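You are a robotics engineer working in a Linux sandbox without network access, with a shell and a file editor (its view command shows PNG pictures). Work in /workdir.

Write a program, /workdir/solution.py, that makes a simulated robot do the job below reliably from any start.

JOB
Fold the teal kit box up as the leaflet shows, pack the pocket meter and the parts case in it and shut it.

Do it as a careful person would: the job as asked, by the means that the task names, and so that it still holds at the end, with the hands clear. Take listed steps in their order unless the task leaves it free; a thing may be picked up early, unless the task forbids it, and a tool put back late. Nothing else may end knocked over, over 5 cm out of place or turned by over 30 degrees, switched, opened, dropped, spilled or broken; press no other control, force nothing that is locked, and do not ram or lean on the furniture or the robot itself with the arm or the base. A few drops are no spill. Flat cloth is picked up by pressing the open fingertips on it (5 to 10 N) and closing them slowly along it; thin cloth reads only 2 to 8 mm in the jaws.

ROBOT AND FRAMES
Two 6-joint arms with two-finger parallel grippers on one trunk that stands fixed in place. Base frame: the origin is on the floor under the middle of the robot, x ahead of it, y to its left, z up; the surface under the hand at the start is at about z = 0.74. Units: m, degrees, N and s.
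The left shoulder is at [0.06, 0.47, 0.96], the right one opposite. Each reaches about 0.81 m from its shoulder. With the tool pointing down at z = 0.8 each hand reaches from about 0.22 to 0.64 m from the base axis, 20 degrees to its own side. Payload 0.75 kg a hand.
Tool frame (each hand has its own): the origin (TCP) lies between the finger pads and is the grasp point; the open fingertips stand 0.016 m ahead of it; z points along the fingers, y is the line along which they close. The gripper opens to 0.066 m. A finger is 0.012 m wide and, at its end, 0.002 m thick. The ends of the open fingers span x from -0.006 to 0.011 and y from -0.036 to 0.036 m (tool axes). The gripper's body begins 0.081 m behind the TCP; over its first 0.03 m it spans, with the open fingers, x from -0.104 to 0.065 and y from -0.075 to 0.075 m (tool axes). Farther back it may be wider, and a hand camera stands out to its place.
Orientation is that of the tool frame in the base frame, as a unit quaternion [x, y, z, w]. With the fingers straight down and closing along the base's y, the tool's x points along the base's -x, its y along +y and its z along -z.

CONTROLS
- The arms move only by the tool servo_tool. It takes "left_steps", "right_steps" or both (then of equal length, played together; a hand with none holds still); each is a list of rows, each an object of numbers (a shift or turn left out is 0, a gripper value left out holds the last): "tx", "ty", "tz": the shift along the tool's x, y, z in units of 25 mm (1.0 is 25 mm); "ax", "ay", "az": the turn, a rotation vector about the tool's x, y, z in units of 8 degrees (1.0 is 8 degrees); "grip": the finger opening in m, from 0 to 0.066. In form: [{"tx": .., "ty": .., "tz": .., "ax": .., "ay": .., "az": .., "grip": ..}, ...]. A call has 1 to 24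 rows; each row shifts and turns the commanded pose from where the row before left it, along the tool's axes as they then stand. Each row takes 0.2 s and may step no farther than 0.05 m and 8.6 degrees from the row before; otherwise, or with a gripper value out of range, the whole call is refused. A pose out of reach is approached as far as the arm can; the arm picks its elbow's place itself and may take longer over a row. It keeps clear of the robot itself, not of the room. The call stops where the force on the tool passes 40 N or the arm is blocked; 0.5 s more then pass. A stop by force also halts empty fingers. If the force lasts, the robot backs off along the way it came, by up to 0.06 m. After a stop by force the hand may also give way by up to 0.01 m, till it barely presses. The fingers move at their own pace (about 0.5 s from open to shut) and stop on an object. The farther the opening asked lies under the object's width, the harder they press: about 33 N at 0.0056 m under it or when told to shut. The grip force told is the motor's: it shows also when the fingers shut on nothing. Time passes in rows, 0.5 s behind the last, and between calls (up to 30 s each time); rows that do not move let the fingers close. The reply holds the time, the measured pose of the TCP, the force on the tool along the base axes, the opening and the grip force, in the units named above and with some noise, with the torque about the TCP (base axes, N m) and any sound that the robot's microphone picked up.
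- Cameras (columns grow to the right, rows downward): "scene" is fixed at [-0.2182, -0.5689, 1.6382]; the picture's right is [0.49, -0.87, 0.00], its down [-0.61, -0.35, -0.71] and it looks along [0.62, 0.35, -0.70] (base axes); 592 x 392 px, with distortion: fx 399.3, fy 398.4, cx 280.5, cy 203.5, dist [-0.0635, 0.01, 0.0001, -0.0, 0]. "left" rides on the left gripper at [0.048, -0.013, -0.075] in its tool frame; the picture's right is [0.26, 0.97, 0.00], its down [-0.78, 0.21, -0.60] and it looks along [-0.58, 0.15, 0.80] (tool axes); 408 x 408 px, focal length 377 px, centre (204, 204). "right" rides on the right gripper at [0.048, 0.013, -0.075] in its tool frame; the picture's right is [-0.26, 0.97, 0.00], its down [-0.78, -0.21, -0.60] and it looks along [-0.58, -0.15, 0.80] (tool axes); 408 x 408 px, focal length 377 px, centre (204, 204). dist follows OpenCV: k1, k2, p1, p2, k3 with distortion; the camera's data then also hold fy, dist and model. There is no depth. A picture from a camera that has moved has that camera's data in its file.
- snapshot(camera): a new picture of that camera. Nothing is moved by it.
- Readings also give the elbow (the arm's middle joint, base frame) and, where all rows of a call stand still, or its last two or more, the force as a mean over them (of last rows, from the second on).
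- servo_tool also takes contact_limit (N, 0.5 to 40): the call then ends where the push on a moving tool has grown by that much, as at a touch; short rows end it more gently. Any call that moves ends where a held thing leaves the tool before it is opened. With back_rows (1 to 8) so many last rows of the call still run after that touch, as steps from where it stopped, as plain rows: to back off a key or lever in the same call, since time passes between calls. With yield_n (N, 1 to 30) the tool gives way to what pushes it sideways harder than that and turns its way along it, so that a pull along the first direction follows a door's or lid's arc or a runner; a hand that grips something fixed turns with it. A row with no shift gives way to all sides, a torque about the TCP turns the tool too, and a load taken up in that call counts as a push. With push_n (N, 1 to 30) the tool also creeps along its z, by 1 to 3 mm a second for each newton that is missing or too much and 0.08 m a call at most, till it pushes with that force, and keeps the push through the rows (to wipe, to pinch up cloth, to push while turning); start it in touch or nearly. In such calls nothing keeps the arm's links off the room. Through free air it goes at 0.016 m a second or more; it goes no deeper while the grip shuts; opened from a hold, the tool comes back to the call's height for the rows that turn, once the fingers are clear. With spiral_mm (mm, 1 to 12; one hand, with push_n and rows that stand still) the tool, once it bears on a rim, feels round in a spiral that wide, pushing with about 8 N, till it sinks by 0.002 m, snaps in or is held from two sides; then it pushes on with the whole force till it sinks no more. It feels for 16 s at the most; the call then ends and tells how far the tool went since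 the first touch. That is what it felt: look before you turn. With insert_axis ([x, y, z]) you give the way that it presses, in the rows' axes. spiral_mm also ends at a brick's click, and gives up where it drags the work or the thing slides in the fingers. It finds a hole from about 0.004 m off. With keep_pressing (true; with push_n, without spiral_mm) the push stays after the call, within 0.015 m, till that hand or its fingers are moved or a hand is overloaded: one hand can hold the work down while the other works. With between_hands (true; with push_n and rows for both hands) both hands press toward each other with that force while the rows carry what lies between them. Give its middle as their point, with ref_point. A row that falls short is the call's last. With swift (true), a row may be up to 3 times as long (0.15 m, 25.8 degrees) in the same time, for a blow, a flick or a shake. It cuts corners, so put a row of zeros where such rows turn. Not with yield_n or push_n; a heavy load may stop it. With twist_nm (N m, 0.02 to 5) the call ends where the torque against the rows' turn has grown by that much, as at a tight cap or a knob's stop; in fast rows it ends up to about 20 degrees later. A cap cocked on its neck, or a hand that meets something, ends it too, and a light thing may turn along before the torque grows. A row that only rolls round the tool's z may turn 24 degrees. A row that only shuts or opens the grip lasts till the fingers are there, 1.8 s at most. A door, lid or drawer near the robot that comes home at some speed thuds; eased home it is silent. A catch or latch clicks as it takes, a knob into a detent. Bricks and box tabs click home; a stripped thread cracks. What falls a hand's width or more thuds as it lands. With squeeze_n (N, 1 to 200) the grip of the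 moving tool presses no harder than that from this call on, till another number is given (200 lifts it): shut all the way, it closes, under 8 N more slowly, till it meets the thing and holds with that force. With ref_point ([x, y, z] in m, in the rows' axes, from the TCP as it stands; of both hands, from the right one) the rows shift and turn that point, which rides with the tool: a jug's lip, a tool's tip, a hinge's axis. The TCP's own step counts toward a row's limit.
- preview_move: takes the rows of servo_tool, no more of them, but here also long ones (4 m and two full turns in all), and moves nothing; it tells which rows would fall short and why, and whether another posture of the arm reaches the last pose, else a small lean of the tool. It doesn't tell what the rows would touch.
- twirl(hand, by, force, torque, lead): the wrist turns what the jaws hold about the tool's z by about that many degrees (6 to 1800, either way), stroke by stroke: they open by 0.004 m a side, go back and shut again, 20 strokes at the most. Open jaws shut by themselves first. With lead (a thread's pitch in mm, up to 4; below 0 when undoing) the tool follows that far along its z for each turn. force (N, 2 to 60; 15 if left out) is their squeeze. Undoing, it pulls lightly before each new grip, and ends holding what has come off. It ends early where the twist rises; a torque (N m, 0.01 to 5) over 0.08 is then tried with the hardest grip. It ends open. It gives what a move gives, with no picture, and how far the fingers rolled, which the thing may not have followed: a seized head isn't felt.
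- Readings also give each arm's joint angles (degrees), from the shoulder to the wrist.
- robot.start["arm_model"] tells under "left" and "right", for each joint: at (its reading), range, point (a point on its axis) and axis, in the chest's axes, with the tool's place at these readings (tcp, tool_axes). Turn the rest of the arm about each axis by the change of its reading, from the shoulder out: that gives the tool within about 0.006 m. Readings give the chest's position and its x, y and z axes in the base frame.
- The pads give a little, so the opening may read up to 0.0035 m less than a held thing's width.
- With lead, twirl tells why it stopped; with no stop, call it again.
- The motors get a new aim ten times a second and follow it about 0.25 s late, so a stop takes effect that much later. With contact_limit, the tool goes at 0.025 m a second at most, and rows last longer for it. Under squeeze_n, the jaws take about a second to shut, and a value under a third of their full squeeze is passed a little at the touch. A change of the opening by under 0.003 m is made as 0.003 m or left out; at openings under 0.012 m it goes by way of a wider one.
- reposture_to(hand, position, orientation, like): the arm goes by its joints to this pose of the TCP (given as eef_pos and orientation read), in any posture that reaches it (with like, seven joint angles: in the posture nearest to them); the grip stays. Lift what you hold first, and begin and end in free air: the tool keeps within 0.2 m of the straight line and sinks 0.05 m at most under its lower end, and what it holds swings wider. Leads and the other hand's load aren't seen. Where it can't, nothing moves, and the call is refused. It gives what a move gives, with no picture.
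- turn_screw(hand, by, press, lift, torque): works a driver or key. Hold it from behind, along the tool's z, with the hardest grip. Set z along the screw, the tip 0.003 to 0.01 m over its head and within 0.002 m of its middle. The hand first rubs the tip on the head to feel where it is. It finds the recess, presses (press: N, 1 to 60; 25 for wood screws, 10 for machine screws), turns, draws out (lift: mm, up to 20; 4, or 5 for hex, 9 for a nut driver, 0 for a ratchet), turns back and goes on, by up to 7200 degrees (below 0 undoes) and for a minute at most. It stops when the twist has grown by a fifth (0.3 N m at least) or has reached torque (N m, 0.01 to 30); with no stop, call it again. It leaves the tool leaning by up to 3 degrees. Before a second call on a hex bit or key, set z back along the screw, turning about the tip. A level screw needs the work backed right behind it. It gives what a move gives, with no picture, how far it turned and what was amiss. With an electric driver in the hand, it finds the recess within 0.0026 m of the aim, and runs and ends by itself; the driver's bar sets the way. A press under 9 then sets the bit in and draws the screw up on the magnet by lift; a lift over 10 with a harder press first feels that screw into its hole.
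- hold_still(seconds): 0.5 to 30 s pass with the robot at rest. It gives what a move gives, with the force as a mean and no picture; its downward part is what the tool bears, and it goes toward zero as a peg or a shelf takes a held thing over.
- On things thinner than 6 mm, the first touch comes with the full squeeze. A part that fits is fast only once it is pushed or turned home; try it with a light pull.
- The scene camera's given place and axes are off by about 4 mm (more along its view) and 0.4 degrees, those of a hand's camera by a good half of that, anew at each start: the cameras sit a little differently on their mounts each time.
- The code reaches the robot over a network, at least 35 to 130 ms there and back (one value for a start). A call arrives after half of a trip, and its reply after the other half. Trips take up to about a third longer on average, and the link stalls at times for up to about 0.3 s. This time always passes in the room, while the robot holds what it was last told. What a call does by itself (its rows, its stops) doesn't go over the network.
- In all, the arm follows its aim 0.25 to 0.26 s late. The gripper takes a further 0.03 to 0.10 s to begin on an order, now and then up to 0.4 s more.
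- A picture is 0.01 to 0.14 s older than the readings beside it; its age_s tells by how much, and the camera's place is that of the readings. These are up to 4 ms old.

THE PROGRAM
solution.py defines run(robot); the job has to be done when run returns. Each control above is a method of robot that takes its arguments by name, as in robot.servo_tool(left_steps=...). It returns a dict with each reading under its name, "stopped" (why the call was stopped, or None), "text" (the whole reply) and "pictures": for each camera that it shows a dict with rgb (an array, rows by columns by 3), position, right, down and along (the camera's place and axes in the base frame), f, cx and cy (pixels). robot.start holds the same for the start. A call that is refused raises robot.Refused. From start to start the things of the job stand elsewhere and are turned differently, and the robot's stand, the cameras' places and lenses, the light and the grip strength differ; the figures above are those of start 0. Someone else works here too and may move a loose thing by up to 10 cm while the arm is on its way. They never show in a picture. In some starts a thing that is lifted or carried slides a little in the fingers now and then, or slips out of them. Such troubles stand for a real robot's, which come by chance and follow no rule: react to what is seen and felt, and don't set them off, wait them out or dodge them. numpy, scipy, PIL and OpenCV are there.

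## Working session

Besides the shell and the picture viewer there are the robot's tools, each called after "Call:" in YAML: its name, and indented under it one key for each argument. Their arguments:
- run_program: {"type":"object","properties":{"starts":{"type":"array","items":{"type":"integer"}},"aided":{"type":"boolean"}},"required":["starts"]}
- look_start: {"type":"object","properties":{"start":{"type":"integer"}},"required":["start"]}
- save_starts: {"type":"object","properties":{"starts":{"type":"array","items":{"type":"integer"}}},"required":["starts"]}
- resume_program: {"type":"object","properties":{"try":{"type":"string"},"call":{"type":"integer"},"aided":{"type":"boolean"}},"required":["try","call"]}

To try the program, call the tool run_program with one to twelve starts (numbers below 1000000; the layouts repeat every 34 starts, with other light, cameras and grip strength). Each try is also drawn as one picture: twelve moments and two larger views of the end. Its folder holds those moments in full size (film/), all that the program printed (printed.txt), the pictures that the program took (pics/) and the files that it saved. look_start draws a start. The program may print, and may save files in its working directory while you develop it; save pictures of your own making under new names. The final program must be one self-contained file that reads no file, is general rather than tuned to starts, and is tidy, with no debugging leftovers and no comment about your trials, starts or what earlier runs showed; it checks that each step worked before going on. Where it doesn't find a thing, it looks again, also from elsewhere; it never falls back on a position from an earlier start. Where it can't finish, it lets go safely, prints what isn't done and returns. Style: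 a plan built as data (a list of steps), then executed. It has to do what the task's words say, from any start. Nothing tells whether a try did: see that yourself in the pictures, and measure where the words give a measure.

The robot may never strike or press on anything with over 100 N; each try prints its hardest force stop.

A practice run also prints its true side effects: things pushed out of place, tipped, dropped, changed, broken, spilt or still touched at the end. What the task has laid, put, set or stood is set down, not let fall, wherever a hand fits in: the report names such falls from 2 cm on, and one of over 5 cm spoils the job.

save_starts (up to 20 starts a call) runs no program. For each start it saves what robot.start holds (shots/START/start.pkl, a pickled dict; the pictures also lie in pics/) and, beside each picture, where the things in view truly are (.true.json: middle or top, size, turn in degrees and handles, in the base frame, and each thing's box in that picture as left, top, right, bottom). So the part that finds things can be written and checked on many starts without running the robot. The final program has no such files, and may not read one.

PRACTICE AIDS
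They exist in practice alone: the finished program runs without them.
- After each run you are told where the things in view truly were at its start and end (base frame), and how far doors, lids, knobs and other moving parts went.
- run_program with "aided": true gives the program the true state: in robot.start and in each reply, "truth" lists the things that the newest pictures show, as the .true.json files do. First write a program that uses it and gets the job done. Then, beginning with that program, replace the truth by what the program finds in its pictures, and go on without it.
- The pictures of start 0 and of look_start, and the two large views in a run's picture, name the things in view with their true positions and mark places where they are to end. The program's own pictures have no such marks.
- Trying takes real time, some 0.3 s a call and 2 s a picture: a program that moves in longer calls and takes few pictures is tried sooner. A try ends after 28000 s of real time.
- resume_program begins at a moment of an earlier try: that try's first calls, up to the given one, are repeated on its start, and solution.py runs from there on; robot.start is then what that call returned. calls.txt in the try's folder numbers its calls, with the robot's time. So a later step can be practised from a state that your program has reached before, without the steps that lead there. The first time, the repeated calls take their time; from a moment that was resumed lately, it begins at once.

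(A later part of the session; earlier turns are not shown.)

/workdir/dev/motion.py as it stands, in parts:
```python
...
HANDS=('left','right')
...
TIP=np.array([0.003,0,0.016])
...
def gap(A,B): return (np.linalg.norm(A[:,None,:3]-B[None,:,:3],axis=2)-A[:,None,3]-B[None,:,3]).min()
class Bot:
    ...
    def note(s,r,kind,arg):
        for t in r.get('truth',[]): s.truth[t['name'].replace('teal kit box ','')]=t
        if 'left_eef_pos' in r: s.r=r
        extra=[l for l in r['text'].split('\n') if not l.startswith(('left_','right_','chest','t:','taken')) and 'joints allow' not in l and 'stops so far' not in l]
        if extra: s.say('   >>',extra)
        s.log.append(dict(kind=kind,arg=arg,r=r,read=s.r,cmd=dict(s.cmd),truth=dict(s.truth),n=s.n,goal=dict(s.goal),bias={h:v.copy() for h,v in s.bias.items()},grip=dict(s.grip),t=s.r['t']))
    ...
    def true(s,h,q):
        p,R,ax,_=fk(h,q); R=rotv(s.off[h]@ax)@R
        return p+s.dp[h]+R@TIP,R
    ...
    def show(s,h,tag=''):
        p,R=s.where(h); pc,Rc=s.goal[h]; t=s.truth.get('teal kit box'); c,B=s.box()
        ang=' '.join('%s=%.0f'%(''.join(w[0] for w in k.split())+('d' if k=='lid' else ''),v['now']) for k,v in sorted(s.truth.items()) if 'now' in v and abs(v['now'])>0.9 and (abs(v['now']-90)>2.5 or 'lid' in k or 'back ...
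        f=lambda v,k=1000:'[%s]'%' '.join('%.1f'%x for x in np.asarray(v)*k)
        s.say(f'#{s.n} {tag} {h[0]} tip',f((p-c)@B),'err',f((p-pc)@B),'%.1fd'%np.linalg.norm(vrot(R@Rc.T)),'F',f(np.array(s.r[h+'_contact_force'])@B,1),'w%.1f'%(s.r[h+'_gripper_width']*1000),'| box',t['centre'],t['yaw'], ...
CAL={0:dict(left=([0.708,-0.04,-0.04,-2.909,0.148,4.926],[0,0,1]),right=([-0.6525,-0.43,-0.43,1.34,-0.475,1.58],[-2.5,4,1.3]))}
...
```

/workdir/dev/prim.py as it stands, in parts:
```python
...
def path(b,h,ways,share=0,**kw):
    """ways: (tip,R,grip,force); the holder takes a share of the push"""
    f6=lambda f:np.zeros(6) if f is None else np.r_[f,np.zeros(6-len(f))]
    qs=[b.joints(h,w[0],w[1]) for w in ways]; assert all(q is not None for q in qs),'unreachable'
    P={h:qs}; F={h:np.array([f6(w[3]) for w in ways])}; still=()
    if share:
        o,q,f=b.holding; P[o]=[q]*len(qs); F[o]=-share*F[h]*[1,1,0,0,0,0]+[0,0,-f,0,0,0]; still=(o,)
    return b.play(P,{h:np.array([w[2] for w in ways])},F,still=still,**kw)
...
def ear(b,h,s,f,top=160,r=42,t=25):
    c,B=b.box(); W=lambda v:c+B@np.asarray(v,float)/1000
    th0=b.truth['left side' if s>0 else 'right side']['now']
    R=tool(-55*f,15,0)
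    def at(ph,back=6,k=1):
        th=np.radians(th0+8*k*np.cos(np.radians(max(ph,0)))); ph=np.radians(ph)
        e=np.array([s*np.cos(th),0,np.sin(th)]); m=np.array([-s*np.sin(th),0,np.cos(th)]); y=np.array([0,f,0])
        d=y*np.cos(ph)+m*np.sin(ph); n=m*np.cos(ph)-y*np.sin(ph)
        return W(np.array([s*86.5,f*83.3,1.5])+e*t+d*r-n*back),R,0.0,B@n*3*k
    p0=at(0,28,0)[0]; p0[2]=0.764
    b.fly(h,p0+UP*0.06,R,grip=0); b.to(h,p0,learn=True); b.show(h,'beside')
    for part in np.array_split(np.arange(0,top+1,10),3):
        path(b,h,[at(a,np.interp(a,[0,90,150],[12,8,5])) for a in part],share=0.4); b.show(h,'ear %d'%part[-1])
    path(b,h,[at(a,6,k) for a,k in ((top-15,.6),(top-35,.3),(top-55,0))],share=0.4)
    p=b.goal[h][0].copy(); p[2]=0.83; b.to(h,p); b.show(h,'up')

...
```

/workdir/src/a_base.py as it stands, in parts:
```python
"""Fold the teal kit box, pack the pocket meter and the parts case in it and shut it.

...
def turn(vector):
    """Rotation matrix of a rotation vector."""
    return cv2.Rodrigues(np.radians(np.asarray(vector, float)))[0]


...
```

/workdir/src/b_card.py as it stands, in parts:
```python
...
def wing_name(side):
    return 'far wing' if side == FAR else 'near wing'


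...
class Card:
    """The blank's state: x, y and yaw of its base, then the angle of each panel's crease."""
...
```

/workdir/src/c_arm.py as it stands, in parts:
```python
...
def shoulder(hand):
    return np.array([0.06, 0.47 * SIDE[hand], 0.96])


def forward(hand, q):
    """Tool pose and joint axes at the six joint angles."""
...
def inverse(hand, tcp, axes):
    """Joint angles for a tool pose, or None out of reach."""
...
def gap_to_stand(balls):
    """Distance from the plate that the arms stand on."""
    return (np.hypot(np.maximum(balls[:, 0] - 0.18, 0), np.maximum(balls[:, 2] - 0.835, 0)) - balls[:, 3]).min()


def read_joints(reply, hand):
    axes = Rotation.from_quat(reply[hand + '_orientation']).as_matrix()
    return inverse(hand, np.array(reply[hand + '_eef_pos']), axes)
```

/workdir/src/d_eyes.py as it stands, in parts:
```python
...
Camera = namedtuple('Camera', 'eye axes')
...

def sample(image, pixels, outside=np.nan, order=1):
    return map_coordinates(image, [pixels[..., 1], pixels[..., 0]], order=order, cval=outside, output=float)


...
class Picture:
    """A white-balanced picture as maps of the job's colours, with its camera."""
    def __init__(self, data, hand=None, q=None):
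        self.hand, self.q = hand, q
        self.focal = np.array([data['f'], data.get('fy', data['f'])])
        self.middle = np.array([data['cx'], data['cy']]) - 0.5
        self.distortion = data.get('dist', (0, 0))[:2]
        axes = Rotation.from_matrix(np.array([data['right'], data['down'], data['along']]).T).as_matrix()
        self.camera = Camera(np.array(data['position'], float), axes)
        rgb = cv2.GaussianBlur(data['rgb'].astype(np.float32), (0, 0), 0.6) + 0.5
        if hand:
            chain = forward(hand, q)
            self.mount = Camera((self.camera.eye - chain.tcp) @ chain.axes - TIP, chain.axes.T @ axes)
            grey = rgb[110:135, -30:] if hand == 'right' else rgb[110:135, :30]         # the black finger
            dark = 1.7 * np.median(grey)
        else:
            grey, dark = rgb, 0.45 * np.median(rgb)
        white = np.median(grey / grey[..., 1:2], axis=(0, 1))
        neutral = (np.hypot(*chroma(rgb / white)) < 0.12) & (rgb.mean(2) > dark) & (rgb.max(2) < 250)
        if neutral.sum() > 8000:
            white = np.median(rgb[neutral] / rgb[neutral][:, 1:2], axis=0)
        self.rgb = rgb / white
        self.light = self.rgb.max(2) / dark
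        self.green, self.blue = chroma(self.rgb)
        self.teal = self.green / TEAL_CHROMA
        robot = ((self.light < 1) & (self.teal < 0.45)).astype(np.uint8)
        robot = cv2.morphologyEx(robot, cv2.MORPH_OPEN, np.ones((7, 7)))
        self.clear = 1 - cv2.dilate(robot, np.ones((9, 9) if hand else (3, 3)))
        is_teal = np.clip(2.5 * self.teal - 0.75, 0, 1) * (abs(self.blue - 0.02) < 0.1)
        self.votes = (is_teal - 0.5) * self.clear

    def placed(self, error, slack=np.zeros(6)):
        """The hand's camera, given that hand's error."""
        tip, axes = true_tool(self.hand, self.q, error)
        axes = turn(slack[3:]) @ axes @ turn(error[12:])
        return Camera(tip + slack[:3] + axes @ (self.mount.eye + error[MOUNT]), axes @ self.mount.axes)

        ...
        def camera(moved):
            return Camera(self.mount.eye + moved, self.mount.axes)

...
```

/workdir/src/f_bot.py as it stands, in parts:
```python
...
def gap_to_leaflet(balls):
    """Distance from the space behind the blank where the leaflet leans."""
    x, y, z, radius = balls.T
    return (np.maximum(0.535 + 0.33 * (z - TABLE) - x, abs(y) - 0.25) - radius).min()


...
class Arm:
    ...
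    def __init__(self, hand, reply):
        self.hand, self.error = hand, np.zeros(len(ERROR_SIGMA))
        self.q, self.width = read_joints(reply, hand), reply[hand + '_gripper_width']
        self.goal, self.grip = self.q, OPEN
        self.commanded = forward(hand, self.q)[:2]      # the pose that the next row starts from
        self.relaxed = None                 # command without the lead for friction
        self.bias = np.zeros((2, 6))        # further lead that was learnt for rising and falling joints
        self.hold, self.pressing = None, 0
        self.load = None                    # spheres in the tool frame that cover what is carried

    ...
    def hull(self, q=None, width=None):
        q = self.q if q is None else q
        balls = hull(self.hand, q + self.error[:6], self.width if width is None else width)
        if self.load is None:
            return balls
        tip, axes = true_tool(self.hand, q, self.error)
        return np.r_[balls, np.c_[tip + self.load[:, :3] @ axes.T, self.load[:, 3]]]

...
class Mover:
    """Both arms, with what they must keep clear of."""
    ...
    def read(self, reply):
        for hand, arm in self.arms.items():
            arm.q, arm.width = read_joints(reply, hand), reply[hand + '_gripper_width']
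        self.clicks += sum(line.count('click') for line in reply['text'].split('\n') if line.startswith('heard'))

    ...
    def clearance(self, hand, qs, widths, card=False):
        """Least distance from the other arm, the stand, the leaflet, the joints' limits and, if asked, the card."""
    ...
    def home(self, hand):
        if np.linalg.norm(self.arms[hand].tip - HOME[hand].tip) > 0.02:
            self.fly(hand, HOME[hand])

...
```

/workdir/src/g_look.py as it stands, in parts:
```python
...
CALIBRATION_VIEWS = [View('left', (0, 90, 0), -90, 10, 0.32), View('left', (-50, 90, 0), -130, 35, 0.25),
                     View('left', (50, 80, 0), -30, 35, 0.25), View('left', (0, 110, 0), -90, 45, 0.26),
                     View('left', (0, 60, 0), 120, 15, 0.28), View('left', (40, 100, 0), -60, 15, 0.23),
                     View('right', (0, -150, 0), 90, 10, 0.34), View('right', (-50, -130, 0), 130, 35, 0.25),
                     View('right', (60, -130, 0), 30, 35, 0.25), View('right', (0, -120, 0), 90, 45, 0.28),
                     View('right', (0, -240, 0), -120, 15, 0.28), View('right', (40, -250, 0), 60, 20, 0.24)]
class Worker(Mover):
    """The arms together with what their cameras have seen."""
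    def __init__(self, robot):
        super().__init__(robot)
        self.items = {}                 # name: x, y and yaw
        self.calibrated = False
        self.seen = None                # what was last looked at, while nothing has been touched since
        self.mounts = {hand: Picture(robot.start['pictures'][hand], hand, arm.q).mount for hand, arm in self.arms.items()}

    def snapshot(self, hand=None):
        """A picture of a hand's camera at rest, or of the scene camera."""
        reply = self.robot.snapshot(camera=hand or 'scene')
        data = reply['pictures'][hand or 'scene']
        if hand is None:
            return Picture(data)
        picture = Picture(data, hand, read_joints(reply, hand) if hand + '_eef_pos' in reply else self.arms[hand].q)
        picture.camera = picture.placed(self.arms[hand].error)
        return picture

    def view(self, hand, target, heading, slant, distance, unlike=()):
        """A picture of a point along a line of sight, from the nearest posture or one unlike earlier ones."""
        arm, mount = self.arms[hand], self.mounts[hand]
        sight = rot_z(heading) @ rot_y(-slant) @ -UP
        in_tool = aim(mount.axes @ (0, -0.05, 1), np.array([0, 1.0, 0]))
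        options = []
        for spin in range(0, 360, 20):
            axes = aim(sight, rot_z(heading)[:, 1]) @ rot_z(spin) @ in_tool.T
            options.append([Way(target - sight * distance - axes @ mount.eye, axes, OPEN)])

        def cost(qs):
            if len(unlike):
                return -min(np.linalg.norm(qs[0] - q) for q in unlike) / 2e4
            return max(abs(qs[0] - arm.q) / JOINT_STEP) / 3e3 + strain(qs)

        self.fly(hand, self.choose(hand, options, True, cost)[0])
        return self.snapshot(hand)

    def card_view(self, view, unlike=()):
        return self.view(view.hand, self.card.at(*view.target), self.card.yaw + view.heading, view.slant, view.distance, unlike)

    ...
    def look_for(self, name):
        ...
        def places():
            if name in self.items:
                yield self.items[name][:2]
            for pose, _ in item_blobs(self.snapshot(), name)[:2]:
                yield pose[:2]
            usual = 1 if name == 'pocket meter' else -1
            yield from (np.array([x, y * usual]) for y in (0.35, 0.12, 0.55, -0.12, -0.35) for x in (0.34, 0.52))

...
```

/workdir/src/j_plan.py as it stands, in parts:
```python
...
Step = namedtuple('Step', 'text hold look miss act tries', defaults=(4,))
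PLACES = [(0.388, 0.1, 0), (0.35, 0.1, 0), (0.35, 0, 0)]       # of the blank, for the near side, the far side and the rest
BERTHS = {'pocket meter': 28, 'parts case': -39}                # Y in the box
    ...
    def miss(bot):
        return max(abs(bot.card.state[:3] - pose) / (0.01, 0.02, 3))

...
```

```bash
cd /workdir; python3 - <<'E'
p='/workdir/src/g_look.py'; s=open(p).read()
a=s.index('        reply = self.robot.snapshot('); b=s.index('    def view(')
s=s[:a]+'''        data = self.robot.snapshot(camera=hand or 'scene')['pictures'][hand or 'scene']
        if hand is None:
            return Picture(data)
        eye, axes = camera_of(data)
        axes = axes @ self.mounts[hand].axes.T
        picture = Picture(data, hand, inverse(hand, eye - axes @ (self.mounts[hand].eye + TIP), axes))
        picture.camera = picture.placed(self.arms[hand].error)
        return picture

'''+s[b:]
open(p,'w').write(s)
p='/workdir/src/d_eyes.py'; s=open(p).read()
s=s.replace('''        axes = Rotation.from_matrix(np.array([data['right'], data['down'], data['along']]).T).as_matrix()
        self.camera = Camera(np.array(data['position'], float), axes)
''','''        self.camera = camera_of(data)
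''').replace("chain.axes.T @ axes)","chain.axes.T @ self.camera.axes)")
s=s.replace('''def sample(image''','''def camera_of(data):
    axes = Rotation.from_matrix(np.array([data['right'], data['down'], data['along']]).T).as_matrix()
    return Camera(np.array(data['position'], float), axes)


def sample(image''')
open(p,'w').write(s)
E
cat > dev/debug.py <<'E'


# ================================================================ DEV LAYER
import pickle, os, sys, time, traceback, builtins
np.set_printoptions(precision=3, suppress=True, linewidth=200)
OUT = open('out.txt', 'w'); VERB = open('verb.txt', 'w'); LOOKS = []; STATES = []; G = {}
OPT = eval(open('/workdir/dev/opt.txt').read()) if os.path.exists('/workdir/dev/opt.txt') else {}
def say(*a): builtins.print(*a, file=OUT, flush=True); builtins.print(*a, file=VERB, flush=True)
def print(*a): say('   !!', *a); builtins.print(*a)
TN = {'far side': 'left side', 'near side': 'right side', 'far wing': 'left lid wing', 'near wing': 'right lid wing', 'flap': 'lid flap'}
for s_, t_ in (('far', 'left'), ('near', 'right')):
    for e_ in ('front', 'back'): TN[f'{s_} {e_} ear'] = f'{t_} {e_} ear'
SHORT = {n: ''.join(w[0] for w in n.split()) for n in NAMES[1:] if not n.startswith('tab')}; SHORT.update({'lid': 'lid', 'flap': 'fl', 'far wing': 'fwg', 'near wing': 'nwg'})
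fm = lambda v, k=1000, d=1: '[%s]' % ' '.join('%.*f' % (d, x) for x in np.asarray(v, float) * k)
class Proxy:
    def __init__(s, robot):
        s.r = robot; s.start = robot.start; s.Refused = robot.Refused; s.n = 0; s.truth = {}; s.fresh = set(); s.t = robot.start['t']; s.note(robot.start)
    def note(s, r):
        s.t = r.get('t', s.t)
        if 'truth' in r: s.fresh = set()
        for t in r.get('truth', []): n = t['name'].replace('teal kit box ', ''); s.truth[n] = t; s.fresh.add(n)
        if 'left_eef_pos' in r: s.last = r
        extra = [l for l in r['text'].split('\n') if not l.startswith(('left_', 'right_', 'chest', 't:', 'taken')) and 'joints allow' not in l and 'stops so far' not in l]
        if extra and s.n: say('   >>', f'#{s.n}', ' / '.join(extra)[:150])
    def __getattr__(s, name):
        f = getattr(s.r, name)
        def call(**kw):
            r = f(**kw); s.n += 1; s.note(r)
            if name == 'snapshot': s.data = r['pictures'][kw['camera']]
            return r
        return call
    def angles(s): return {n: s.truth[TN.get(n, n)]['now'] for n in SHORT if TN.get(n, n) in s.fresh}
    def box(s):
        t = s.truth.get('teal kit box')
        return None if t is None else np.r_[t['centre'][:2], (t['yaw'] + 360) % 360 - 180]
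def compare(bot):
    p = bot.robot; b = p.box(); a = p.angles(); c = bot.card
    o = 'pose %s %.1f' % (fm(c.state[:2], d=0), c.yaw)
    if b is not None: o += ' err %s %.1f' % (fm(c.state[:2] - b[:2]), c.yaw - b[2])
    return o + ' ' + ' '.join('%s=%.0f' % (SHORT[n], c[n]) + ('/%.0f' % a[n] if n in a and abs(a[n] - c[n]) > 1.5 else '' if n in a else '?') for n in SHORT if abs(c[n]) > 2.5 or abs(a.get(n, 0)) > 2.5)
_play = Mover.play
def play(self, paths, *a, **kw):
    try: _play(self, paths, *a, **kw)
    finally:
        p = self.robot; caller = [f.name for f in traceback.extract_stack()[:-1] if f.name not in ('run', 'play', '<lambda>', 'wrapped')][-2:]
        for h, ways in paths.items():
            arm = self.arms[h]; B = self.card.axes
            builtins.print(f'#{p.n} {p.t:.0f}s {"/".join(caller)} {h[0]} tip', fm((arm.tip - self.card.centre) @ B), 'err', fm((arm.tip - ways[-1].tip) @ B), 'F', fm(np.array(p.last[h + '_contact_force']) @ B, 1, 0),
                           'w%.1f' % (arm.width * 1000), 'q', fm(arm.q, 1, 0), '|', p.box(), ' '.join('%s=%.0f' % (SHORT[n], v) for n, v in p.angles().items() if abs(v) > 1.5), file=VERB, flush=True)
Mover.play = play
_track = track
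def track(picture, error, card, scans):
    t = time.process_time(); s = _track(picture, error, card, scans); p = G['bot'].robot
    LOOKS.append(dict(kind='track', n=p.n, step=G['step'], data=p.data, hand=picture.hand, q=picture.q, error=error, card=card.state, scans=scans, result=s.card.state, box=p.box(), angles=p.angles()))
    G['seen'] = '#%d %d/%d %.1fs' % (p.n, s.found.sum(), s.shown.sum(), time.process_time() - t)
    if not s.found.sum() > max(45, 0.62 * s.shown.sum()): say('   poor track', G['seen'])
    return s
_look = Worker.look
def look(self, view, scans=()): _look(self, view, scans); say('   look', G.get('seen', ''), compare(self))
_snapshot = Worker.snapshot
def snapshot(self, hand=None):
    pic = _snapshot(self, hand); p = self.robot
    LOOKS.append(dict(kind='snap', n=p.n, step=G['step'], data=p.data, hand=hand, q=pic.q, error=hand and self.arms[hand].error, card=self.card.state, box=p.box(), angles=p.angles(), truth=dict(p.truth)))
    return pic
Worker.snapshot = snapshot
_calibrate = calibrate
def calibrate(views, card, mounts):
    r = _calibrate(views, card, mounts); say('   calibrate', len(views), 'strain', fm(r[2], 1)); return r
_survey = Worker.survey
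def survey(self):
    _survey(self); say('   survey', compare(self))
    for h, arm in self.arms.items(): say('     ', h, fm(arm.error[:6], 1), fm(arm.error[6:12]), fm(arm.error[12:], 1))
_look_for = Worker.look_for
def look_for(self, name):
    _look_for(self, name); t = self.robot.truth.get(name); e = self.items[name]
    say('   found', name, f'#{self.robot.n}', fm(e[:2], d=0), '%.0f' % e[2], *(() if t is None else ('err', fm(e[:2] - t['centre'][:2]), '%.0f' % ((e[2] - t['yaw'] + 90) % 180 - 90), 'z', t['centre'][2], 'tilt', t.get('tilt'))))
def swap(f):
    for old, new in ((_look, look), (_look_for, look_for), (_survey, survey)):
        if f is old: return new
        for cell in getattr(f, '__closure__', None) or ():
            if cell.cell_contents is old: cell.cell_contents = new
    return f
Worker.look, Worker.look_for, Worker.survey = look, look_for, survey
_fly = Mover.route
def route(self, hand, goal):
    r = _fly(self, hand, goal)
    if r[0] < -0.004: builtins.print('   tight route', hand, round(r[0] * 1000), file=VERB)
    return r
Mover.route = route
def state(bot): return dict(arms={h: dict(vars(a), hold=a.hold and tuple(a.hold)) for h, a in bot.arms.items()}, card=bot.card.state, items=dict(bot.items), clicks=bot.clicks, unsure=set(bot.unsure), calibrated=bot.calibrated, mounts={h: tuple(m) for h, m in bot.mounts.items()})
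def mark(bot, what):
    STATES.append(pickle.dumps(dict(index=G['index'], n=bot.robot.n, t=bot.robot.t, what=what, truth=bot.robot.truth, **state(bot))))
class Done(BaseException): pass
_perform = perform
def perform(bot, step):
    G['index'] = i = PLAN.index(step); G['step'] = step.text; G['bot'] = bot
    if i < G.get('from', 0): return True
    if i > OPT.get('until', 99): raise Done
    if G.pop('load', None):
        st = G['st']; bot.card = Card(st['card']); bot.items = st['items']; bot.clicks = st['clicks']; bot.unsure = st['unsure']; bot.calibrated = st['calibrated']; bot.mounts = {h: Camera(*m) for h, m in st['mounts'].items()}
        for h, a in bot.arms.items(): vars(a).update(st['arms'][h]); a.hold = a.hold and Hold(*a.hold)
        bot.robot.n = st['n']; bot.robot.truth = {**st['truth'], **bot.robot.truth}
    say(f'{i} #{bot.robot.n} {bot.robot.t:.0f}s {step.text}'); mark(bot, 'start')
    def act(bot): say(f'   act #{bot.robot.n}'); mark(bot, 'act'); step.act(bot)
    return _perform(bot, step._replace(look=swap(step.look), act=act))
_run = run
def run(robot):
    if robot.start['t'] > 0:
        k = int(os.getcwd().split('start')[-1]); G['st'] = st = pickle.load(open(f'/workdir/dev/resume{k}.pkl', 'rb')); G['from'] = OPT.get('from', st['index']); G['load'] = True
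        global Picture
        _init = Worker.__init__
        def init(self, robot): Mover.__init__(self, robot); self.seen = None
        Worker.__init__ = init
    p = Proxy(robot); t = time.time()
    try: _run(p)
    except Done: pass
    except Exception: say(traceback.format_exc())
    finally:
        say(f'end #{p.n} {p.t:.0f}s real {time.time() - t:.0f}s cpu {time.process_time():.0f}s')
        pickle.dump(LOOKS, open('looks.pkl', 'wb')); pickle.dump(STATES, open('states.pkl', 'wb'))
E
cat > res <<'E'
#!/usr/bin/env python3
# res RUN_startK CALL : prepare resuming at that call
import sys,pickle
d='/workdir/runs/'+sys.argv[1]
st=[s for s in map(pickle.loads,pickle.load(open(d+'/states.pkl','rb'))) if s['n']==int(sys.argv[2])][-1]
pickle.dump(st,open('/workdir/dev/resume%s.pkl'%d.split('start')[-1],'wb')); print(st['index'],st['what'],st['t'])
E
cat > dev/fake.py <<'E'
# kinematic stand-in: checks the planning on the saved starts
import sys,pickle,json,glob,os,numpy as np
os.chdir('/tmp')
exec(''.join(open(f).read() for f in sorted(glob.glob('/workdir/src/[a-j]_*.py'))))
class Fake:
    class Refused(Exception): pass
    def __init__(s,k):
        s.start=pickle.load(open(f'/workdir/shots/{k}/start.pkl','rb')); s.cmd={h:forward(h,read_joints(s.start,h))[:2] for h in HANDS}; s.g={h:0.066 for h in HANDS}; s.t=0; s.n=0
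    def reply(s):
        r=dict(text='',stopped=None,t=s.t); s.n+=1
        for h in HANDS:
            if inverse(h,*s.cmd[h]) is None: print('      cmd out of reach',h)
            p,R=forward(h,bot.arms[h].goal)[:2]
            r[h+'_eef_pos']=p; r[h+'_orientation']=Rotation.from_matrix(R).as_quat(); r[h+'_gripper_width']=max(s.g[h],0.002) if s.g[h]!=0.046 else 0.05
        return r
    def servo_tool(s,**kw):
        for h in HANDS:
            rows=kw.get(h+'_steps',[]); assert len(rows)<=24
            for r in rows:
                p,R=s.cmd[h]; d=np.array([r['tx'],r['ty'],r['tz']])*0.025; a=np.array([r['ax'],r['ay'],r['az']])*8; assert np.linalg.norm(d)<=0.05 and np.linalg.norm(a)<=8.6
                s.cmd[h]=(p+R@d,R@turn(a)); s.g[h]=r['grip']
        s.t+=0.5+0.2*max(len(kw.get(h+'_steps',[])) for h in HANDS); return s.reply()
    def reposture_to(s,hand,position,orientation): s.cmd[hand]=(np.array(position),Rotation.from_quat(orientation).as_matrix()); bot.arms[hand].goal=bot.arms[hand].q; return s.reply()
    def hold_still(s,seconds): s.t+=seconds; return s.reply()
class Pic:
    green=blue=np.zeros((408,408)); clear=np.ones((408,408)); q=None
    def project(s,p): return np.full((len(p),2),100.)
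def snap(self,hand=None): p=Pic(); p.q=hand and self.arms[hand].q; p.hand=hand; return p
Worker.snapshot=snap
_play=Mover.play
def play(self,paths,joints=None,**kw):
    joints=joints or {h:[self.arms[h].joints(w) for w in ws] for h,ws in paths.items()}
    for h,qs in joints.items():
        if len(paths)==1 or not self.arms[h].hold:
            r=self.clearance(h,qs[::3]+qs[-1:],self.arms[h].grip if len(paths)>1 else max(w.grip for w in paths[h]))
            if r<-0.002 and self.calibrated: print('      %s tight %s %.0f'%(text,h,r*1000),np.round(qs[-1]))
    _play(self,paths,joints,**kw)
Mover.play=play
_route=Mover.route
def route(self,h,g):
    r=_route(self,h,g)
    if r[0]<-0.004: print('      %s route %s %.0f'%(text,h,r[0]*1000))
    return r
Mover.route=route
for k in map(int,sys.argv[2:]):
    print('== start',k); T={}
    for f in glob.glob(f'/workdir/shots/{k}/pics/*.true.json'):
        t=json.load(open(f)); T.update({x['name']:x for x in t['things']})
    robot=Fake(k); bot=Worker(robot); b=T['teal kit box']; bot.card=bot.card.placed((*b['centre'][:2],(b['yaw']+360)%360-180))
    for n,d in (('pocket meter',(0.4,0.45,0)),('parts case',(0.45,-0.4,0))): bot.items[n]=np.array((*T[n]['centre'][:2],T[n]['yaw']) if n in T else d)
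    def look_for(self,name):
        place=self.items[name][:2]; hand='left' if place[1]>0 else 'right'; self.home(OTHER[hand]); reach=place-shoulder(hand)[:2]
        self.view(hand,np.r_[place,TABLE],np.degrees(np.arctan2(reach[1],reach[0])),np.interp(np.linalg.norm(reach),[0.35,0.6],[5,25]),0.3)
    Worker.look_for=look_for
    for i,step in enumerate(PLAN[:int(sys.argv[1])+1]):
        text=f'{i} {step.text}'
        try:
            if i==0:
                for h in HANDS: bot.home(h)
                qs={h:[] for h in HANDS}
                for v in CALIBRATION_VIEWS:
                    bot.home(OTHER[v.hand])
                    try: qs[v.hand].append(bot.card_view(v,qs[v.hand]).q)
                    except Trouble as e: print('      view',v,e)
                bot.calibrated=True; continue
            pin(bot,step.hold); a=[c.cell_contents for c in step.look.__closure__]
            if isinstance(a[0][0],View):
                if not bot.arms[OTHER[a[0][0].hand]].hold: bot.home(OTHER[a[0][0].hand])
                bot.card_view(a[0][0])
            else: bot.look_for(a[0][0])
            if step.miss(bot)>1:
                was=dict(bot.items); step.act(bot)
                if 'way' in text: print('   ',text,*[np.round(d[step.text[8:-15]],2) for d in (was,bot.items)],step.miss(bot))
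            if 'roll' in text: bot.clicks=0
        except Trouble as e: print('   TROUBLE',text,e)
    print('   time',round(robot.t),'calls',robot.n)
E
time python3 dev/fake.py 99 0
```

```text
== start 0
    1 put the pocket meter out of the way [ 0.44  0.3  27.  ] [0.52 0.36 0.  ] 0
      6 prise up the near side tight left -6 [-61.  28. 116.  15.  32.  16.]
      6 prise up the near side tight left -6 [-60.  28. 115.  15.  33.  18.]
      9 prise up the far side tight right -3 [59. 47. 88. 83. 15. 82.]
      9 prise up the far side tight right -3 [59. 49. 87. 87. 15. 78.]
      11 slide the blank within reach tight right -3 [ 59.  39.  88.  57.  18. 109.]
   TROUBLE 20 raise the lid the right hand has no room for a move
   TROUBLE 22 fold in the near wing the right hand has no room for a move
      23 fold in the flap tight right -6 [ 51.  47.  91. -30.  88.  65.]
      25 pack the parts case tight right -13 [  15.   49.   57.   15.   78. -105.]
      25 pack the parts case tight right -3 [ 61.  36.  81. -16.  56.  69.]
   time 763 calls 256
real	0m8.637s
user	0m7.812s
sys	0m0.176s
```

```bash
cd /workdir; python3 - <<'E'
p='dev/fake.py'; s=open(p).read()
s=s.replace("_play=Mover.play\n",'''def why(self,h,qs,w):
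    arm,other=self.arms[h],self.arms[OTHER[h]].hull(); best=(9,)
    for q in qs:
        b=arm.hull(q,w); best=min(best,*[(round(v*1000),n,tuple(map(int,q))) for n,v in (('other',gap(b,other)-0.008),('stand',gap_to_stand(b)-0.004),('leaflet',gap_to_leaflet(b)+0.01),('joint',np.minimum(q-JOINT_LOW,JOINT_HIGH-q).min()/1000))])
    return best
_choose=Mover.choose
def choose(self,h,options,*a,**k):
    try: return _choose(self,h,options,*a,**k)
    except Trouble:
        for ways in options[:2]:
            try: qs=np.array([self.arms[h].joints(w) for w in ways]); print('      option',why(self,h,qs,0.03),'jump',abs(np.diff(qs,axis=0)).max() if len(qs)>1 else 0)
            except Trouble as e: print('      option',e)
        raise
Mover.choose=choose
_play=Mover.play
''').replace("r*1000),np.round(qs[-1]))","r*1000),why(self,h,qs,self.arms[h].grip))")
open(p,'w').write(s)
E
python3 dev/fake.py 99 0
```

```text
== start 0
    1 put the pocket meter out of the way [ 0.44  0.3  27.  ] [0.52 0.36 0.  ] 0
      6 prise up the near side tight left -6 (-6, 'stand', (-61, 27, 116, 14, 32, 16))
      6 prise up the near side tight left -6 (-6, 'stand', (-61, 27, 116, 14, 32, 16))
      9 prise up the far side tight right -3 (-3, 'joint', (59, 45, 88, 76, 15, 88))
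      9 prise up the far side tight right -3 (-3, 'joint', (59, 47, 87, 84, 14, 80))
      11 slide the blank within reach tight right -3 (-3, 'joint', (59, 45, 88, 76, 15, 89))
      option (9,) jump 178.19653741074342
      option (-9, 'joint', (23, 0, 122, 43, 51, 177)) jump 348.6844301381588
   TROUBLE 20 raise the lid the right hand has no room for a move
      option (-24, 'stand', (20, 28, 166, 135, 75, -96)) jump 13.002513759214644
      option (-32, 'stand', (18, 39, 166, 134, 86, 62)) jump 346.98954566198427
   TROUBLE 22 fold in the near wing the right hand has no room for a move
      23 fold in the flap tight right -6 (-6, 'other', (50, 46, 90, -30, 88, 64))
      25 pack the parts case tight right -13 (-13, 'leaflet', (14, 50, 57, 15, 75, -105))
      25 pack the parts case tight right -3 (-4, 'leaflet', (16, 44, 46, 13, 91, -94))
   time 763 calls 256
```

```bash
cd /workdir; for n in 034 035 036 037 038 039 040 041 042 043 044; do echo "== $n $(grep -c . runs/${n}_start0/out.txt)"; grep -E "hold|swept|done|up l|up r|dragged r" runs/${n}_start0/out.txt | sed 's/| box/|/; s/, 0.74.\]/]/' | cut -c1-160 | head -12; done 2>/dev/null | head -90
```

```text
== 034 26
#74 hold r tip [-1.1 -45.1 4.5] err [-0.8 -2.9 -0.7] 0.9d F [-9.4 -14.1 24.8] w0.0 | [0.363, 0.058] -180.0 0 ls=63 rs=67
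#82 up l tip [-59.1 76.4 89.9] err [-1.4 -1.8 -0.1] 0.4d F [0.8 2.0 -9.2] w0.0 | [0.363, 0.058] -180.0 0 ls=63 rfe=84 rs=59
#90 up l tip [61.0 76.9 92.8] err [0.4 -1.3 2.8] 0.7d F [-0.5 1.3 -8.8] w0.0 | [0.363, 0.058] -180.0 0 lfe=83 ls=50 rfe=84 rs=59
#96 hold l tip [-1.1 44.5 3.6] err [-0.8 2.3 -1.6] 1.1d F [-13.5 11.0 26.7] w0.0 | [0.364, 0.057] -180.0 0 lfe=82 ls=50 rfe=83 rs=59
#104 up r tip [-65.9 -77.8 93.0] err [-0.4 1.4 3.0] 0.7d F [-1.2 -2.1 -8.7] w0.0 | [0.366, 0.058] -180.0 0 lfe=82 ls=50 rbe=88 rfe=83 rs=54
#112 up r tip [72.3 -76.8 95.2] err [1.4 1.4 5.2] 0.5d F [-2.2 -1.5 -8.5] w0.0 | [0.365, 0.058] -180.0 0 lbe=84 lfe=82 ls=49 rbe=88 rfe=83 rs=54
== 035 73
#22 hold r tip [23.5 -7.6 4.7] err [-1.8 -3.2 -0.8] 1.4d F [-16.6 -18.4 30.2] w0.0 | [0.393, 0.048] 179.0 0 
#30 swept 86 l tip [-73.4 10.1 47.9] err [3.7 -1.8 3.4] 1.0d F [-11.8 7.4 -3.6] w41.0 | [0.399, 0.045] 178.0 0 rs=86
#31 swept 160 l tip [-42.7 11.4 27.7] err [3.4 -1.0 8.3] 1.0d F [-14.3 11.1 21.6] w23.0 | [0.399, 0.045] 178.0 0 rbe=-28 rfe=-28 rs=148
#34 done l tip [-70.9 10.0 96.4] err [0.5 -2.0 2.5] 0.4d F [-1.0 2.2 -8.3] w33.1 | [0.399, 0.045] 178.0 0 rbe=-14 rfe=-14 rs=75
#40 hold l tip [0.9 106.8 4.4] err [-1.6 0.9 1.1] 0.5d F [-3.4 4.1 14.5] w65.5 | [0.399, 0.045] 178.0 0 rbe=-14 rfe=-14 rs=75
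#43 hold r tip [1.0 -197.8 3.5] err [-0.3 -2.0 0.2] 0.3d F [1.6 1.0 16.1] w65.5 | [0.4, 0.045] 178.0 0 rbe=-14 rfe=-14 rs=75
#44 dragged r tip [-6.8 -198.6 3.6] err [-4.2 -3.8 -0.7] 1.0d F [12.6 7.5 -2.5] w65.9 | [0.363, 0.039] 180.0 0 rbe=-14 rfe=-14 rs=74
#53 hold r tip [-24.3 -8.8 5.4] err [0.4 -3.3 -0.1] 1.6d F [-10.1 -15.1 32.2] w0.0 | [0.362, 0.04] 180.0 0 rbe=-14 rfe=-14 rs=74
#61 swept 86 l tip [68.0 6.4 46.2] err [-4.0 -1.7 1.7] 1.0d F [16.6 -11.2 -6.4] w41.0 | [0.361, 0.041] -179.0 0 ls=87 rbe=-14 rfe=-14 rs=74
#62 swept 160 l tip [36.9 7.2 26.9] err [-4.0 -1.4 7.5] 1.0d F [10.5 -5.2 23.1] w21.8 | [0.361, 0.041] -179.0 0 lbe=-26 lfe=-26 ls=147 rbe=-14 rfe=-14 rs=74
#65 done l tip [67.5 6.3 95.6] err [1.2 -1.9 1.7] 0.6d F [-0.8 0.0 -7.5] w32.4 | [0.361, 0.041] -179.0 0 lbe=-12 lfe=-12 ls=75 rbe=-14 rfe=-14 rs=74
#73 hold l tip [-3.2 44.3 3.8] err [-2.8 2.6 -0.7] 0.8d F [-13.5 14.2 24.4] w0.0 | [0.361, 0.04] -179.0 0 lbe=-12 lfe=-12 ls=75 rbe=-14 rfe=-14 rs=74
== 036 16
#121 hold r tip [-0.5 -28.9 4.4] err [-0.6 -2.7 -0.8] 1.6d F [-7.8 -11.6 27.8] w0.0 | [0.364, 0.039] -180.0 0 lbe=79 lfe=73 ls=65 rbe=84 rfe=77 rs=67
#149 up l tip [8.1 79.2 90.7] err [-0.3 1.7 -1.7] 0.4d F [-0.6 1.7 -8.7] w30.0 | [0.357, 0.043] -179.0 0 fw=84 iw=2 lbe=78 lfe=91 ls=72 rbe=84 rfe=91 rs=72 wt=4
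== 037 65
#22 hold r tip [23.5 -7.6 4.7] err [-1.8 -3.2 -0.8] 1.4d F [-16.6 -18.4 30.2] w0.0 | [0.393, 0.048] 179.0 0 
#30 swept 91 l tip [-71.0 10.9 47.9] err [4.1 -1.1 2.3] 1.0d F [-12.9 10.1 4.2] w38.6 | [0.399, 0.045] 178.0 0 rs=90
#31 swept 175 l tip [-46.6 12.2 18.8] err [5.7 -0.1 10.3] 1.0d F [-5.3 6.0 27.6] w4.3 | [0.4, 0.045] 178.0 0 rbe=-76 rfe=-76 rs=161
#34 done l tip [-74.8 10.2 98.3] err [0.6 -1.7 2.7] 0.4d F [-1.0 2.2 -8.2] w37.1 | [0.4, 0.045] 178.0 0 rbe=-36 rfe=-36 rs=82
#40 hold l tip [-0.1 108.1 4.5] err [-1.6 1.2 1.2] 0.6d F [-3.9 3.0 14.5] w65.5 | [0.4, 0.045] 178.0 0 rbe=-36 rfe=-36 rs=82
#43 hold r tip [-0.8 -197.7 3.5] err [-2.0 -2.9 0.2] 0.6d F [-4.9 -6.1 17.2] w65.9 | [0.4, 0.045] 178.0 0 rbe=-36 rfe=-36 rs=82
#44 dragged r tip [-6.3 -198.9 3.6] err [-3.8 -3.1 -0.7] 0.9d F [12.5 8.8 -2.0] w65.9 | [0.363, 0.04] 180.0 0 rbe=-36 rfe=-34 rs=82
#53 hold r tip [-25.8 -7.1 5.7] err [-0.1 -2.7 0.1] 1.3d F [-7.8 -10.2 30.3] w0.0 | [0.363, 0.04] 180.0 0 rbe=-36 rfe=-34 rs=82
#61 swept 91 l tip [63.8 6.9 46.0] err [-5.2 -2.3 0.4] 1.0d F [20.2 -14.6 -6.9] w38.2 | [0.363, 0.04] -179.0 0 ls=94 rbe=-36 rfe=-34 rs=82
#62 swept 175 l tip [45.1 8.2 30.1] err [0.0 0.0 0.0] 0.0d F [3.2 -1.3 2.3] w3.5 | [0.362, 0.04] -179.0 0 lbe=-20 lfe=-20 ls=143 rbe=-36 rfe=-34 rs=82
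#66 done l tip [68.9 8.6 95.0] err [-1.5 -0.5 -0.6] 0.8d F [-1.1 1.7 -8.5] w37.1 | [0.361, 0.04] -179.0 0 lbe=-6 lfe=-6 ls=83 rbe=-36 rfe=-34 rs=82
#76 hold l tip [-1.2 46.0 3.7] err [-0.8 2.9 -1.4] 0.9d F [-12.0 12.3 24.4] w0.0 | [0.362, 0.038] -179.0 0 lbe=-6 lfe=-6 ls=83 rbe=-36 rfe=-34 rs=82
== 038 35
#22 hold r tip [23.3 -7.3 4.7] err [-2.0 -2.8 -0.8] 1.3d F [-11.5 -13.5 25.8] w0.0 | [0.393, 0.048] 179.0 0 
#30 swept 75 l tip [-75.0 11.4 47.6] err [9.8 -0.3 5.5] 1.6d F [-6.6 6.1 -1.7] w46.0 | [0.401, 0.045] 178.0 0 
#31 swept 138 l tip [-49.4 17.3 27.8] err [10.4 6.1 -4.1] 1.0d F [-7.9 8.1 6.1] w10.9 | [0.4, 0.046] 178.0 0 
#44 done l tip [-82.7 10.7 93.1] err [0.5 -0.1 1.2] 0.5d F [-0.9 1.7 -8.7] w47.2 | [0.399, 0.046] 178.0 0 
#50 hold l tip [1.3 108.2 4.8] err [-0.2 1.3 1.5] 0.2d F [-0.7 1.4 15.3] w65.9 | [0.4, 0.046] 178.0 0 
#53 hold r tip [-0.1 -196.9 3.5] err [-1.4 -2.1 0.2] 0.5d F [-2.6 -3.0 14.6] w65.9 | [0.4, 0.046] 178.0 0 
#54 dragged r tip [-4.3 -200.8 3.9] err [-2.2 -2.0 -0.4] 0.9d F [10.2 9.7 -2.2] w65.9 | [0.366, 0.003] 179.0 0 
#63 hold r tip [-24.9 -7.6 6.4] err [0.9 -2.2 0.8] 1.6d F [-5.3 -9.6 26.5] w0.0 | [0.366, 0.003] 179.0 0 
#71 swept 75 l tip [63.1 1.9 38.6] err [-13.5 -6.2 -3.5] 1.9d F [12.2 -12.6 -6.1] w46.0 | [0.366, 0.004] -180.0 0 
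#72 swept 138 l tip [28.4 8.4 13.4] err [-24.3 -0.0 -18.4] 4.2d F [3.2 -2.3 4.5] w10.9 | [0.366, 0.004] -180.0 0 
#76 done l tip [75.1 7.5 88.3] err [-1.1 -0.5 -3.5] 0.2d F [2.0 -1.4 -7.8] w47.2 | [0.367, 0.004] -180.0 0 
#86 hold l tip [-1.9 43.7 3.6] err [-1.6 1.6 -1.5] 0.5d F [-6.8 7.4 20.0] w0.0 | [0.368, 0.003] -180.0 0 
== 039 42
#18 hold l tip [2.1 108.1 4.2] err [-2.0 1.5 0.9] 0.8d F [-9.6 3.8 13.9] w65.9 | [0.413, -0.004] 169.0 0 
#21 hold r tip [-0.9 -197.1 3.7] err [-1.5 -1.5 0.4] 0.5d F [-4.3 -6.3 18.1] w65.9 | [0.415, -0.004] 169.0 0 
#23 dragged r tip [1.0 -187.9 3.1] err [0.4 -1.2 -1.2] 0.2d F [-8.4 -15.2 10.6] w65.9 | [0.4, 0.091] 179.0 0 
#32 hold r tip [19.8 -14.2 3.5] err [-1.7 -3.7 -2.0] 1.8d F [-8.0 -10.7 27.1] w0.0 | [0.399, 0.091] 179.0 0 
#45 swept l tip [-52.1 49.3 29.7] err [2.7 -0.7 1.1] 1.0d F [-14.8 8.3 10.9] w12.1 | [0.402, 0.089] 176.0 0 rbe=-7 rfe=-7 rs=139
#58 done l tip [-80.8 48.0 89.7] err [0.0 -0.9 1.1] 0.2d F [-0.5 1.7 -9.7] w40.6 | [0.402, 0.09] 176.0 0 rbe=-11 rfe=-11 rs=86
#64 hold l tip [0.3 107.8 4.5] err [-1.3 0.8 1.2] 0.3d F [-4.0 2.8 15.4] w65.5 | [0.404, 0.09] 176.0 0 rbe=-11 rfe=-11 rs=86
#67 hold r tip [-0.7 -197.0 3.2] err [-1.7 -2.2 -0.1] 0.7d F [-5.3 -6.3 16.9] w65.5 | [0.404, 0.09] 176.0 0 rbe=-11 rfe=-11 rs=86
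#68 dragged r tip [-5.6 -196.3 3.2] err [-3.4 -2.4 -1.1] 0.9d F [12.5 11.0 -2.7] w65.9 | [0.364, 0.098] 179.0 0 rbe=-11 rfe=-11 rs=86
#77 hold r tip [-20.1 -14.5 4.2] err [-0.7 -3.0 -1.3] 1.2d F [-7.2 -12.5 28.7] w0.0 | [0.364, 0.098] 179.0 0 rbe=-11 rfe=-11 rs=86
#90 swept l tip [49.2 48.5 31.4] err [-5.5 -0.6 2.7] 1.3d F [4.8 0.3 13.8] w10.9 | [0.36, 0.099] -178.0 0 lbe=-7 lfe=-7 ls=139 rbe=-11 rfe=-11 rs=86
#94 done l tip [81.1 48.5 92.7] err [0.3 -0.1 4.1] 0.2d F [-1.5 1.6 -7.4] w40.2 | [0.36, 0.099] -178.0 0 lbe=-15 lfe=-15 ls=88 rbe=-11 rfe=-11 rs=86
== 040 36
#114 hold r tip [1.9 -198.2 4.1] err [-0.5 -1.4 0.8] 0.7d F [-2.4 -1.4 19.7] w65.9 | [0.37, -0.002] -180.0 0 lbe=-15 lfe=-15 ls=88 rbe=-11 rfe=-11 rs=86
#125 up l tip [-44.9 77.8 81.3] err [0.3 -2.0 1.3] 0.2d F [0.1 1.7 -8.0] w29.6 | [0.367, -0.001] -179.0 0 bw=-1 lbe=-15 lfe=-15 ls=88 rbe=-11 rfe=91 rs=87
#135 up l tip [49.7 78.8 81.5] err [1.0 -1.2 1.5] 0.4d F [-0.8 2.0 -8.1] w29.6 | [0.368, -0.001] -179.0 0 bw=-1 lbe=-15 lfe=90 ls=88 rbe=-11 rfe=91 rs=87
#141 hold l tip [0.9 164.8 4.6] err [-1.4 3.0 1.3] 0.8d F [-3.3 4.1 20.9] w65.5 | [0.368, -0.002] -179.0 0 lbe=-15 lfe=90 ls=88 rbe=-11 rfe=91 rs=87
#152 up r tip [-49.3 -81.4 80.5] err [0.3 -0.5 0.5] 0.2d F [-1.7 -3.0 -7.9] w29.6 | [0.368, -0.001] -179.0 0 lbe=-15 lfe=90 ls=88 rbe=90 rfe=91 rs=87
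#162 up r tip [47.9 -78.0 81.0] err [0.2 1.0 1.0] 0.3d F [-2.4 -2.2 -7.5] w29.6 | [0.37, -0.002] -179.0 0 lbe=90 lfe=90 ls=89 rbe=90 rfe=91 rs=87
== 041 16
#169 hold r tip [-1.0 -30.3 5.5] err [0.8 -2.2 0.3] 1.2d F [-6.2 -7.6 25.6] w0.0 | [0.372, 0.0] -179.0 0 lbe=90 lfe=90 ls=89 rbe=90 rfe=91 rs=87
#197 up l tip [-0.7 82.4 90.9] err [0.3 0.7 -1.6] 0.6d F [6.9 -8.3 -5.2] w30.8 | [0.373, -0.001] -179.0 0 fw=52 iw=31 lbe=90 lfe=89 ls=89 rbe=90 rfe=89 rs=87 wt
== 042 17
#169 hold r tip [-1.8 -29.4 5.5] err [-1.0 -2.3 0.3] 1.2d F [-9.2 -9.5 26.3] w0.0 | [0.371, -0.001] -179.0 0 lbe=90 lfe=90 ls=89 rbe=90 rfe=91 rs=87
#196 up l tip [-1.4 84.7 73.1] err [-0.4 -0.4 -1.4] 0.3d F [-1.1 0.7 -7.8] w30.0 | [0.373, -0.003] -179.0 0 lbe=90 lfe=90 ls=89 rbe=90 rfe=91 rs=87 wt=10
== 043 11
P 7 share 0.5 ramp 3 touch [ 2.  -0.   1.1] moved [3.9 1.3 7.9] angle 8.8 later 10.0 [4.8 0.8 8.9] holder 22 box [0. 0. 0.] [ 3. -1.  0.] 177.0
P 5 share 0.5 ramp 3 touch [ 1.1 -0.4  1. ] moved [0.8 0.1 7.8] angle 9.3 later 11.0 [1.7 0.3 9.2] holder 21 box [0. 0. 0.] [ 0. -1.  0.] 177.0
P 10 share 0.7 ramp 3 touch [ 1.  -1.2  1.3] moved [3.9 2.2 4.7] angle 5.7 later 7.3 [5.3 2.2 6.3] holder 25 box [-2.  0.  0.] [ 2. -1.  0.] 175.0
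P 13 share 0.8 ramp 3 touch [ 4.1 -1.6  1.5] moved [9.8 3.  5.7] angle 6.4 later 8.3 [10.9  3.2  7.4] holder 22 box [1. 0. 0.] [ 9. -2.  0.] 172.0
P 7 share 0.5 ramp 3 touch [ 2.8 -1.   1. ] moved [4.4 1.1 7.6] angle 8.6 later 10.5 [5.6 0.5 9.2] holder 19 box [1. 0. 0.] [ 4. -2.  0.] 171.0
P 10 share 0.7 ramp 0 touch [ 6.9 -3.6  3.3] moved [25.1 -0.8 19.5] angle 0.1 later 0.1 [26.4 -1.5 21. ] holder 20 box [ 3. -1.  0.] [ 2. -1.  0.] 168.0
P 10 share 0.7 ramp 8 touch [ 4.6 -0.9  2.3] moved [3.1 1.1 4.5] angle 5.6 later 7.1 [4.6 1.4 5.6] holder 24 box [ 2. -1.  0.] [ 4. -2.  0.] 166.0
P 10 share 0.7 ramp 15 touch [ 3.1 -0.8  2.9] moved [1.3 0.6 6.4] angle 8.1 later 9.8 [2.8 1.1 7.9] holder 21 box [ 1. -1.  0.] [ 2. -2.  0.] 165.0
P 7 share 0.7 ramp 8 touch [ 2.4 -0.6  2. ] moved [1.1 0.6 5.7] angle 7.2 later 8.9 [1.7 0.3 7.2] holder 19 box [0. 1. 0.] [1. 0. 0.] 164.0
P 4 share 0.7 ramp 8 touch [1.2 0.5 2.4] moved [ 1.1 -0.   6.5] angle 8.2 later 9.6 [ 1.8 -0.1  7.4] holder 22 box [0. 0. 0.] [0. 0. 0.] 164.0
== 044 18
#169 hold r tip [-2.3 -30.0 5.5] err [-1.5 -2.8 0.3] 1.2d F [-12.5 -13.6 28.5] w0.0 | [0.371, -0.001] -179.0 0 lbe=90 lfe=90 ls=89 rbe=90 rfe=91 rs=87
#199 up l tip [-2.2 83.9 75.0] err [0.8 -1.2 0.5] 0.3d F [-0.8 1.2 -7.8] w30.4 | [0.374, -0.003] -179.0 0 fw=90 iw=109 lbe=90 lfe=90 ls=90 rbe=90 rfe=93 rs=90 w
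```

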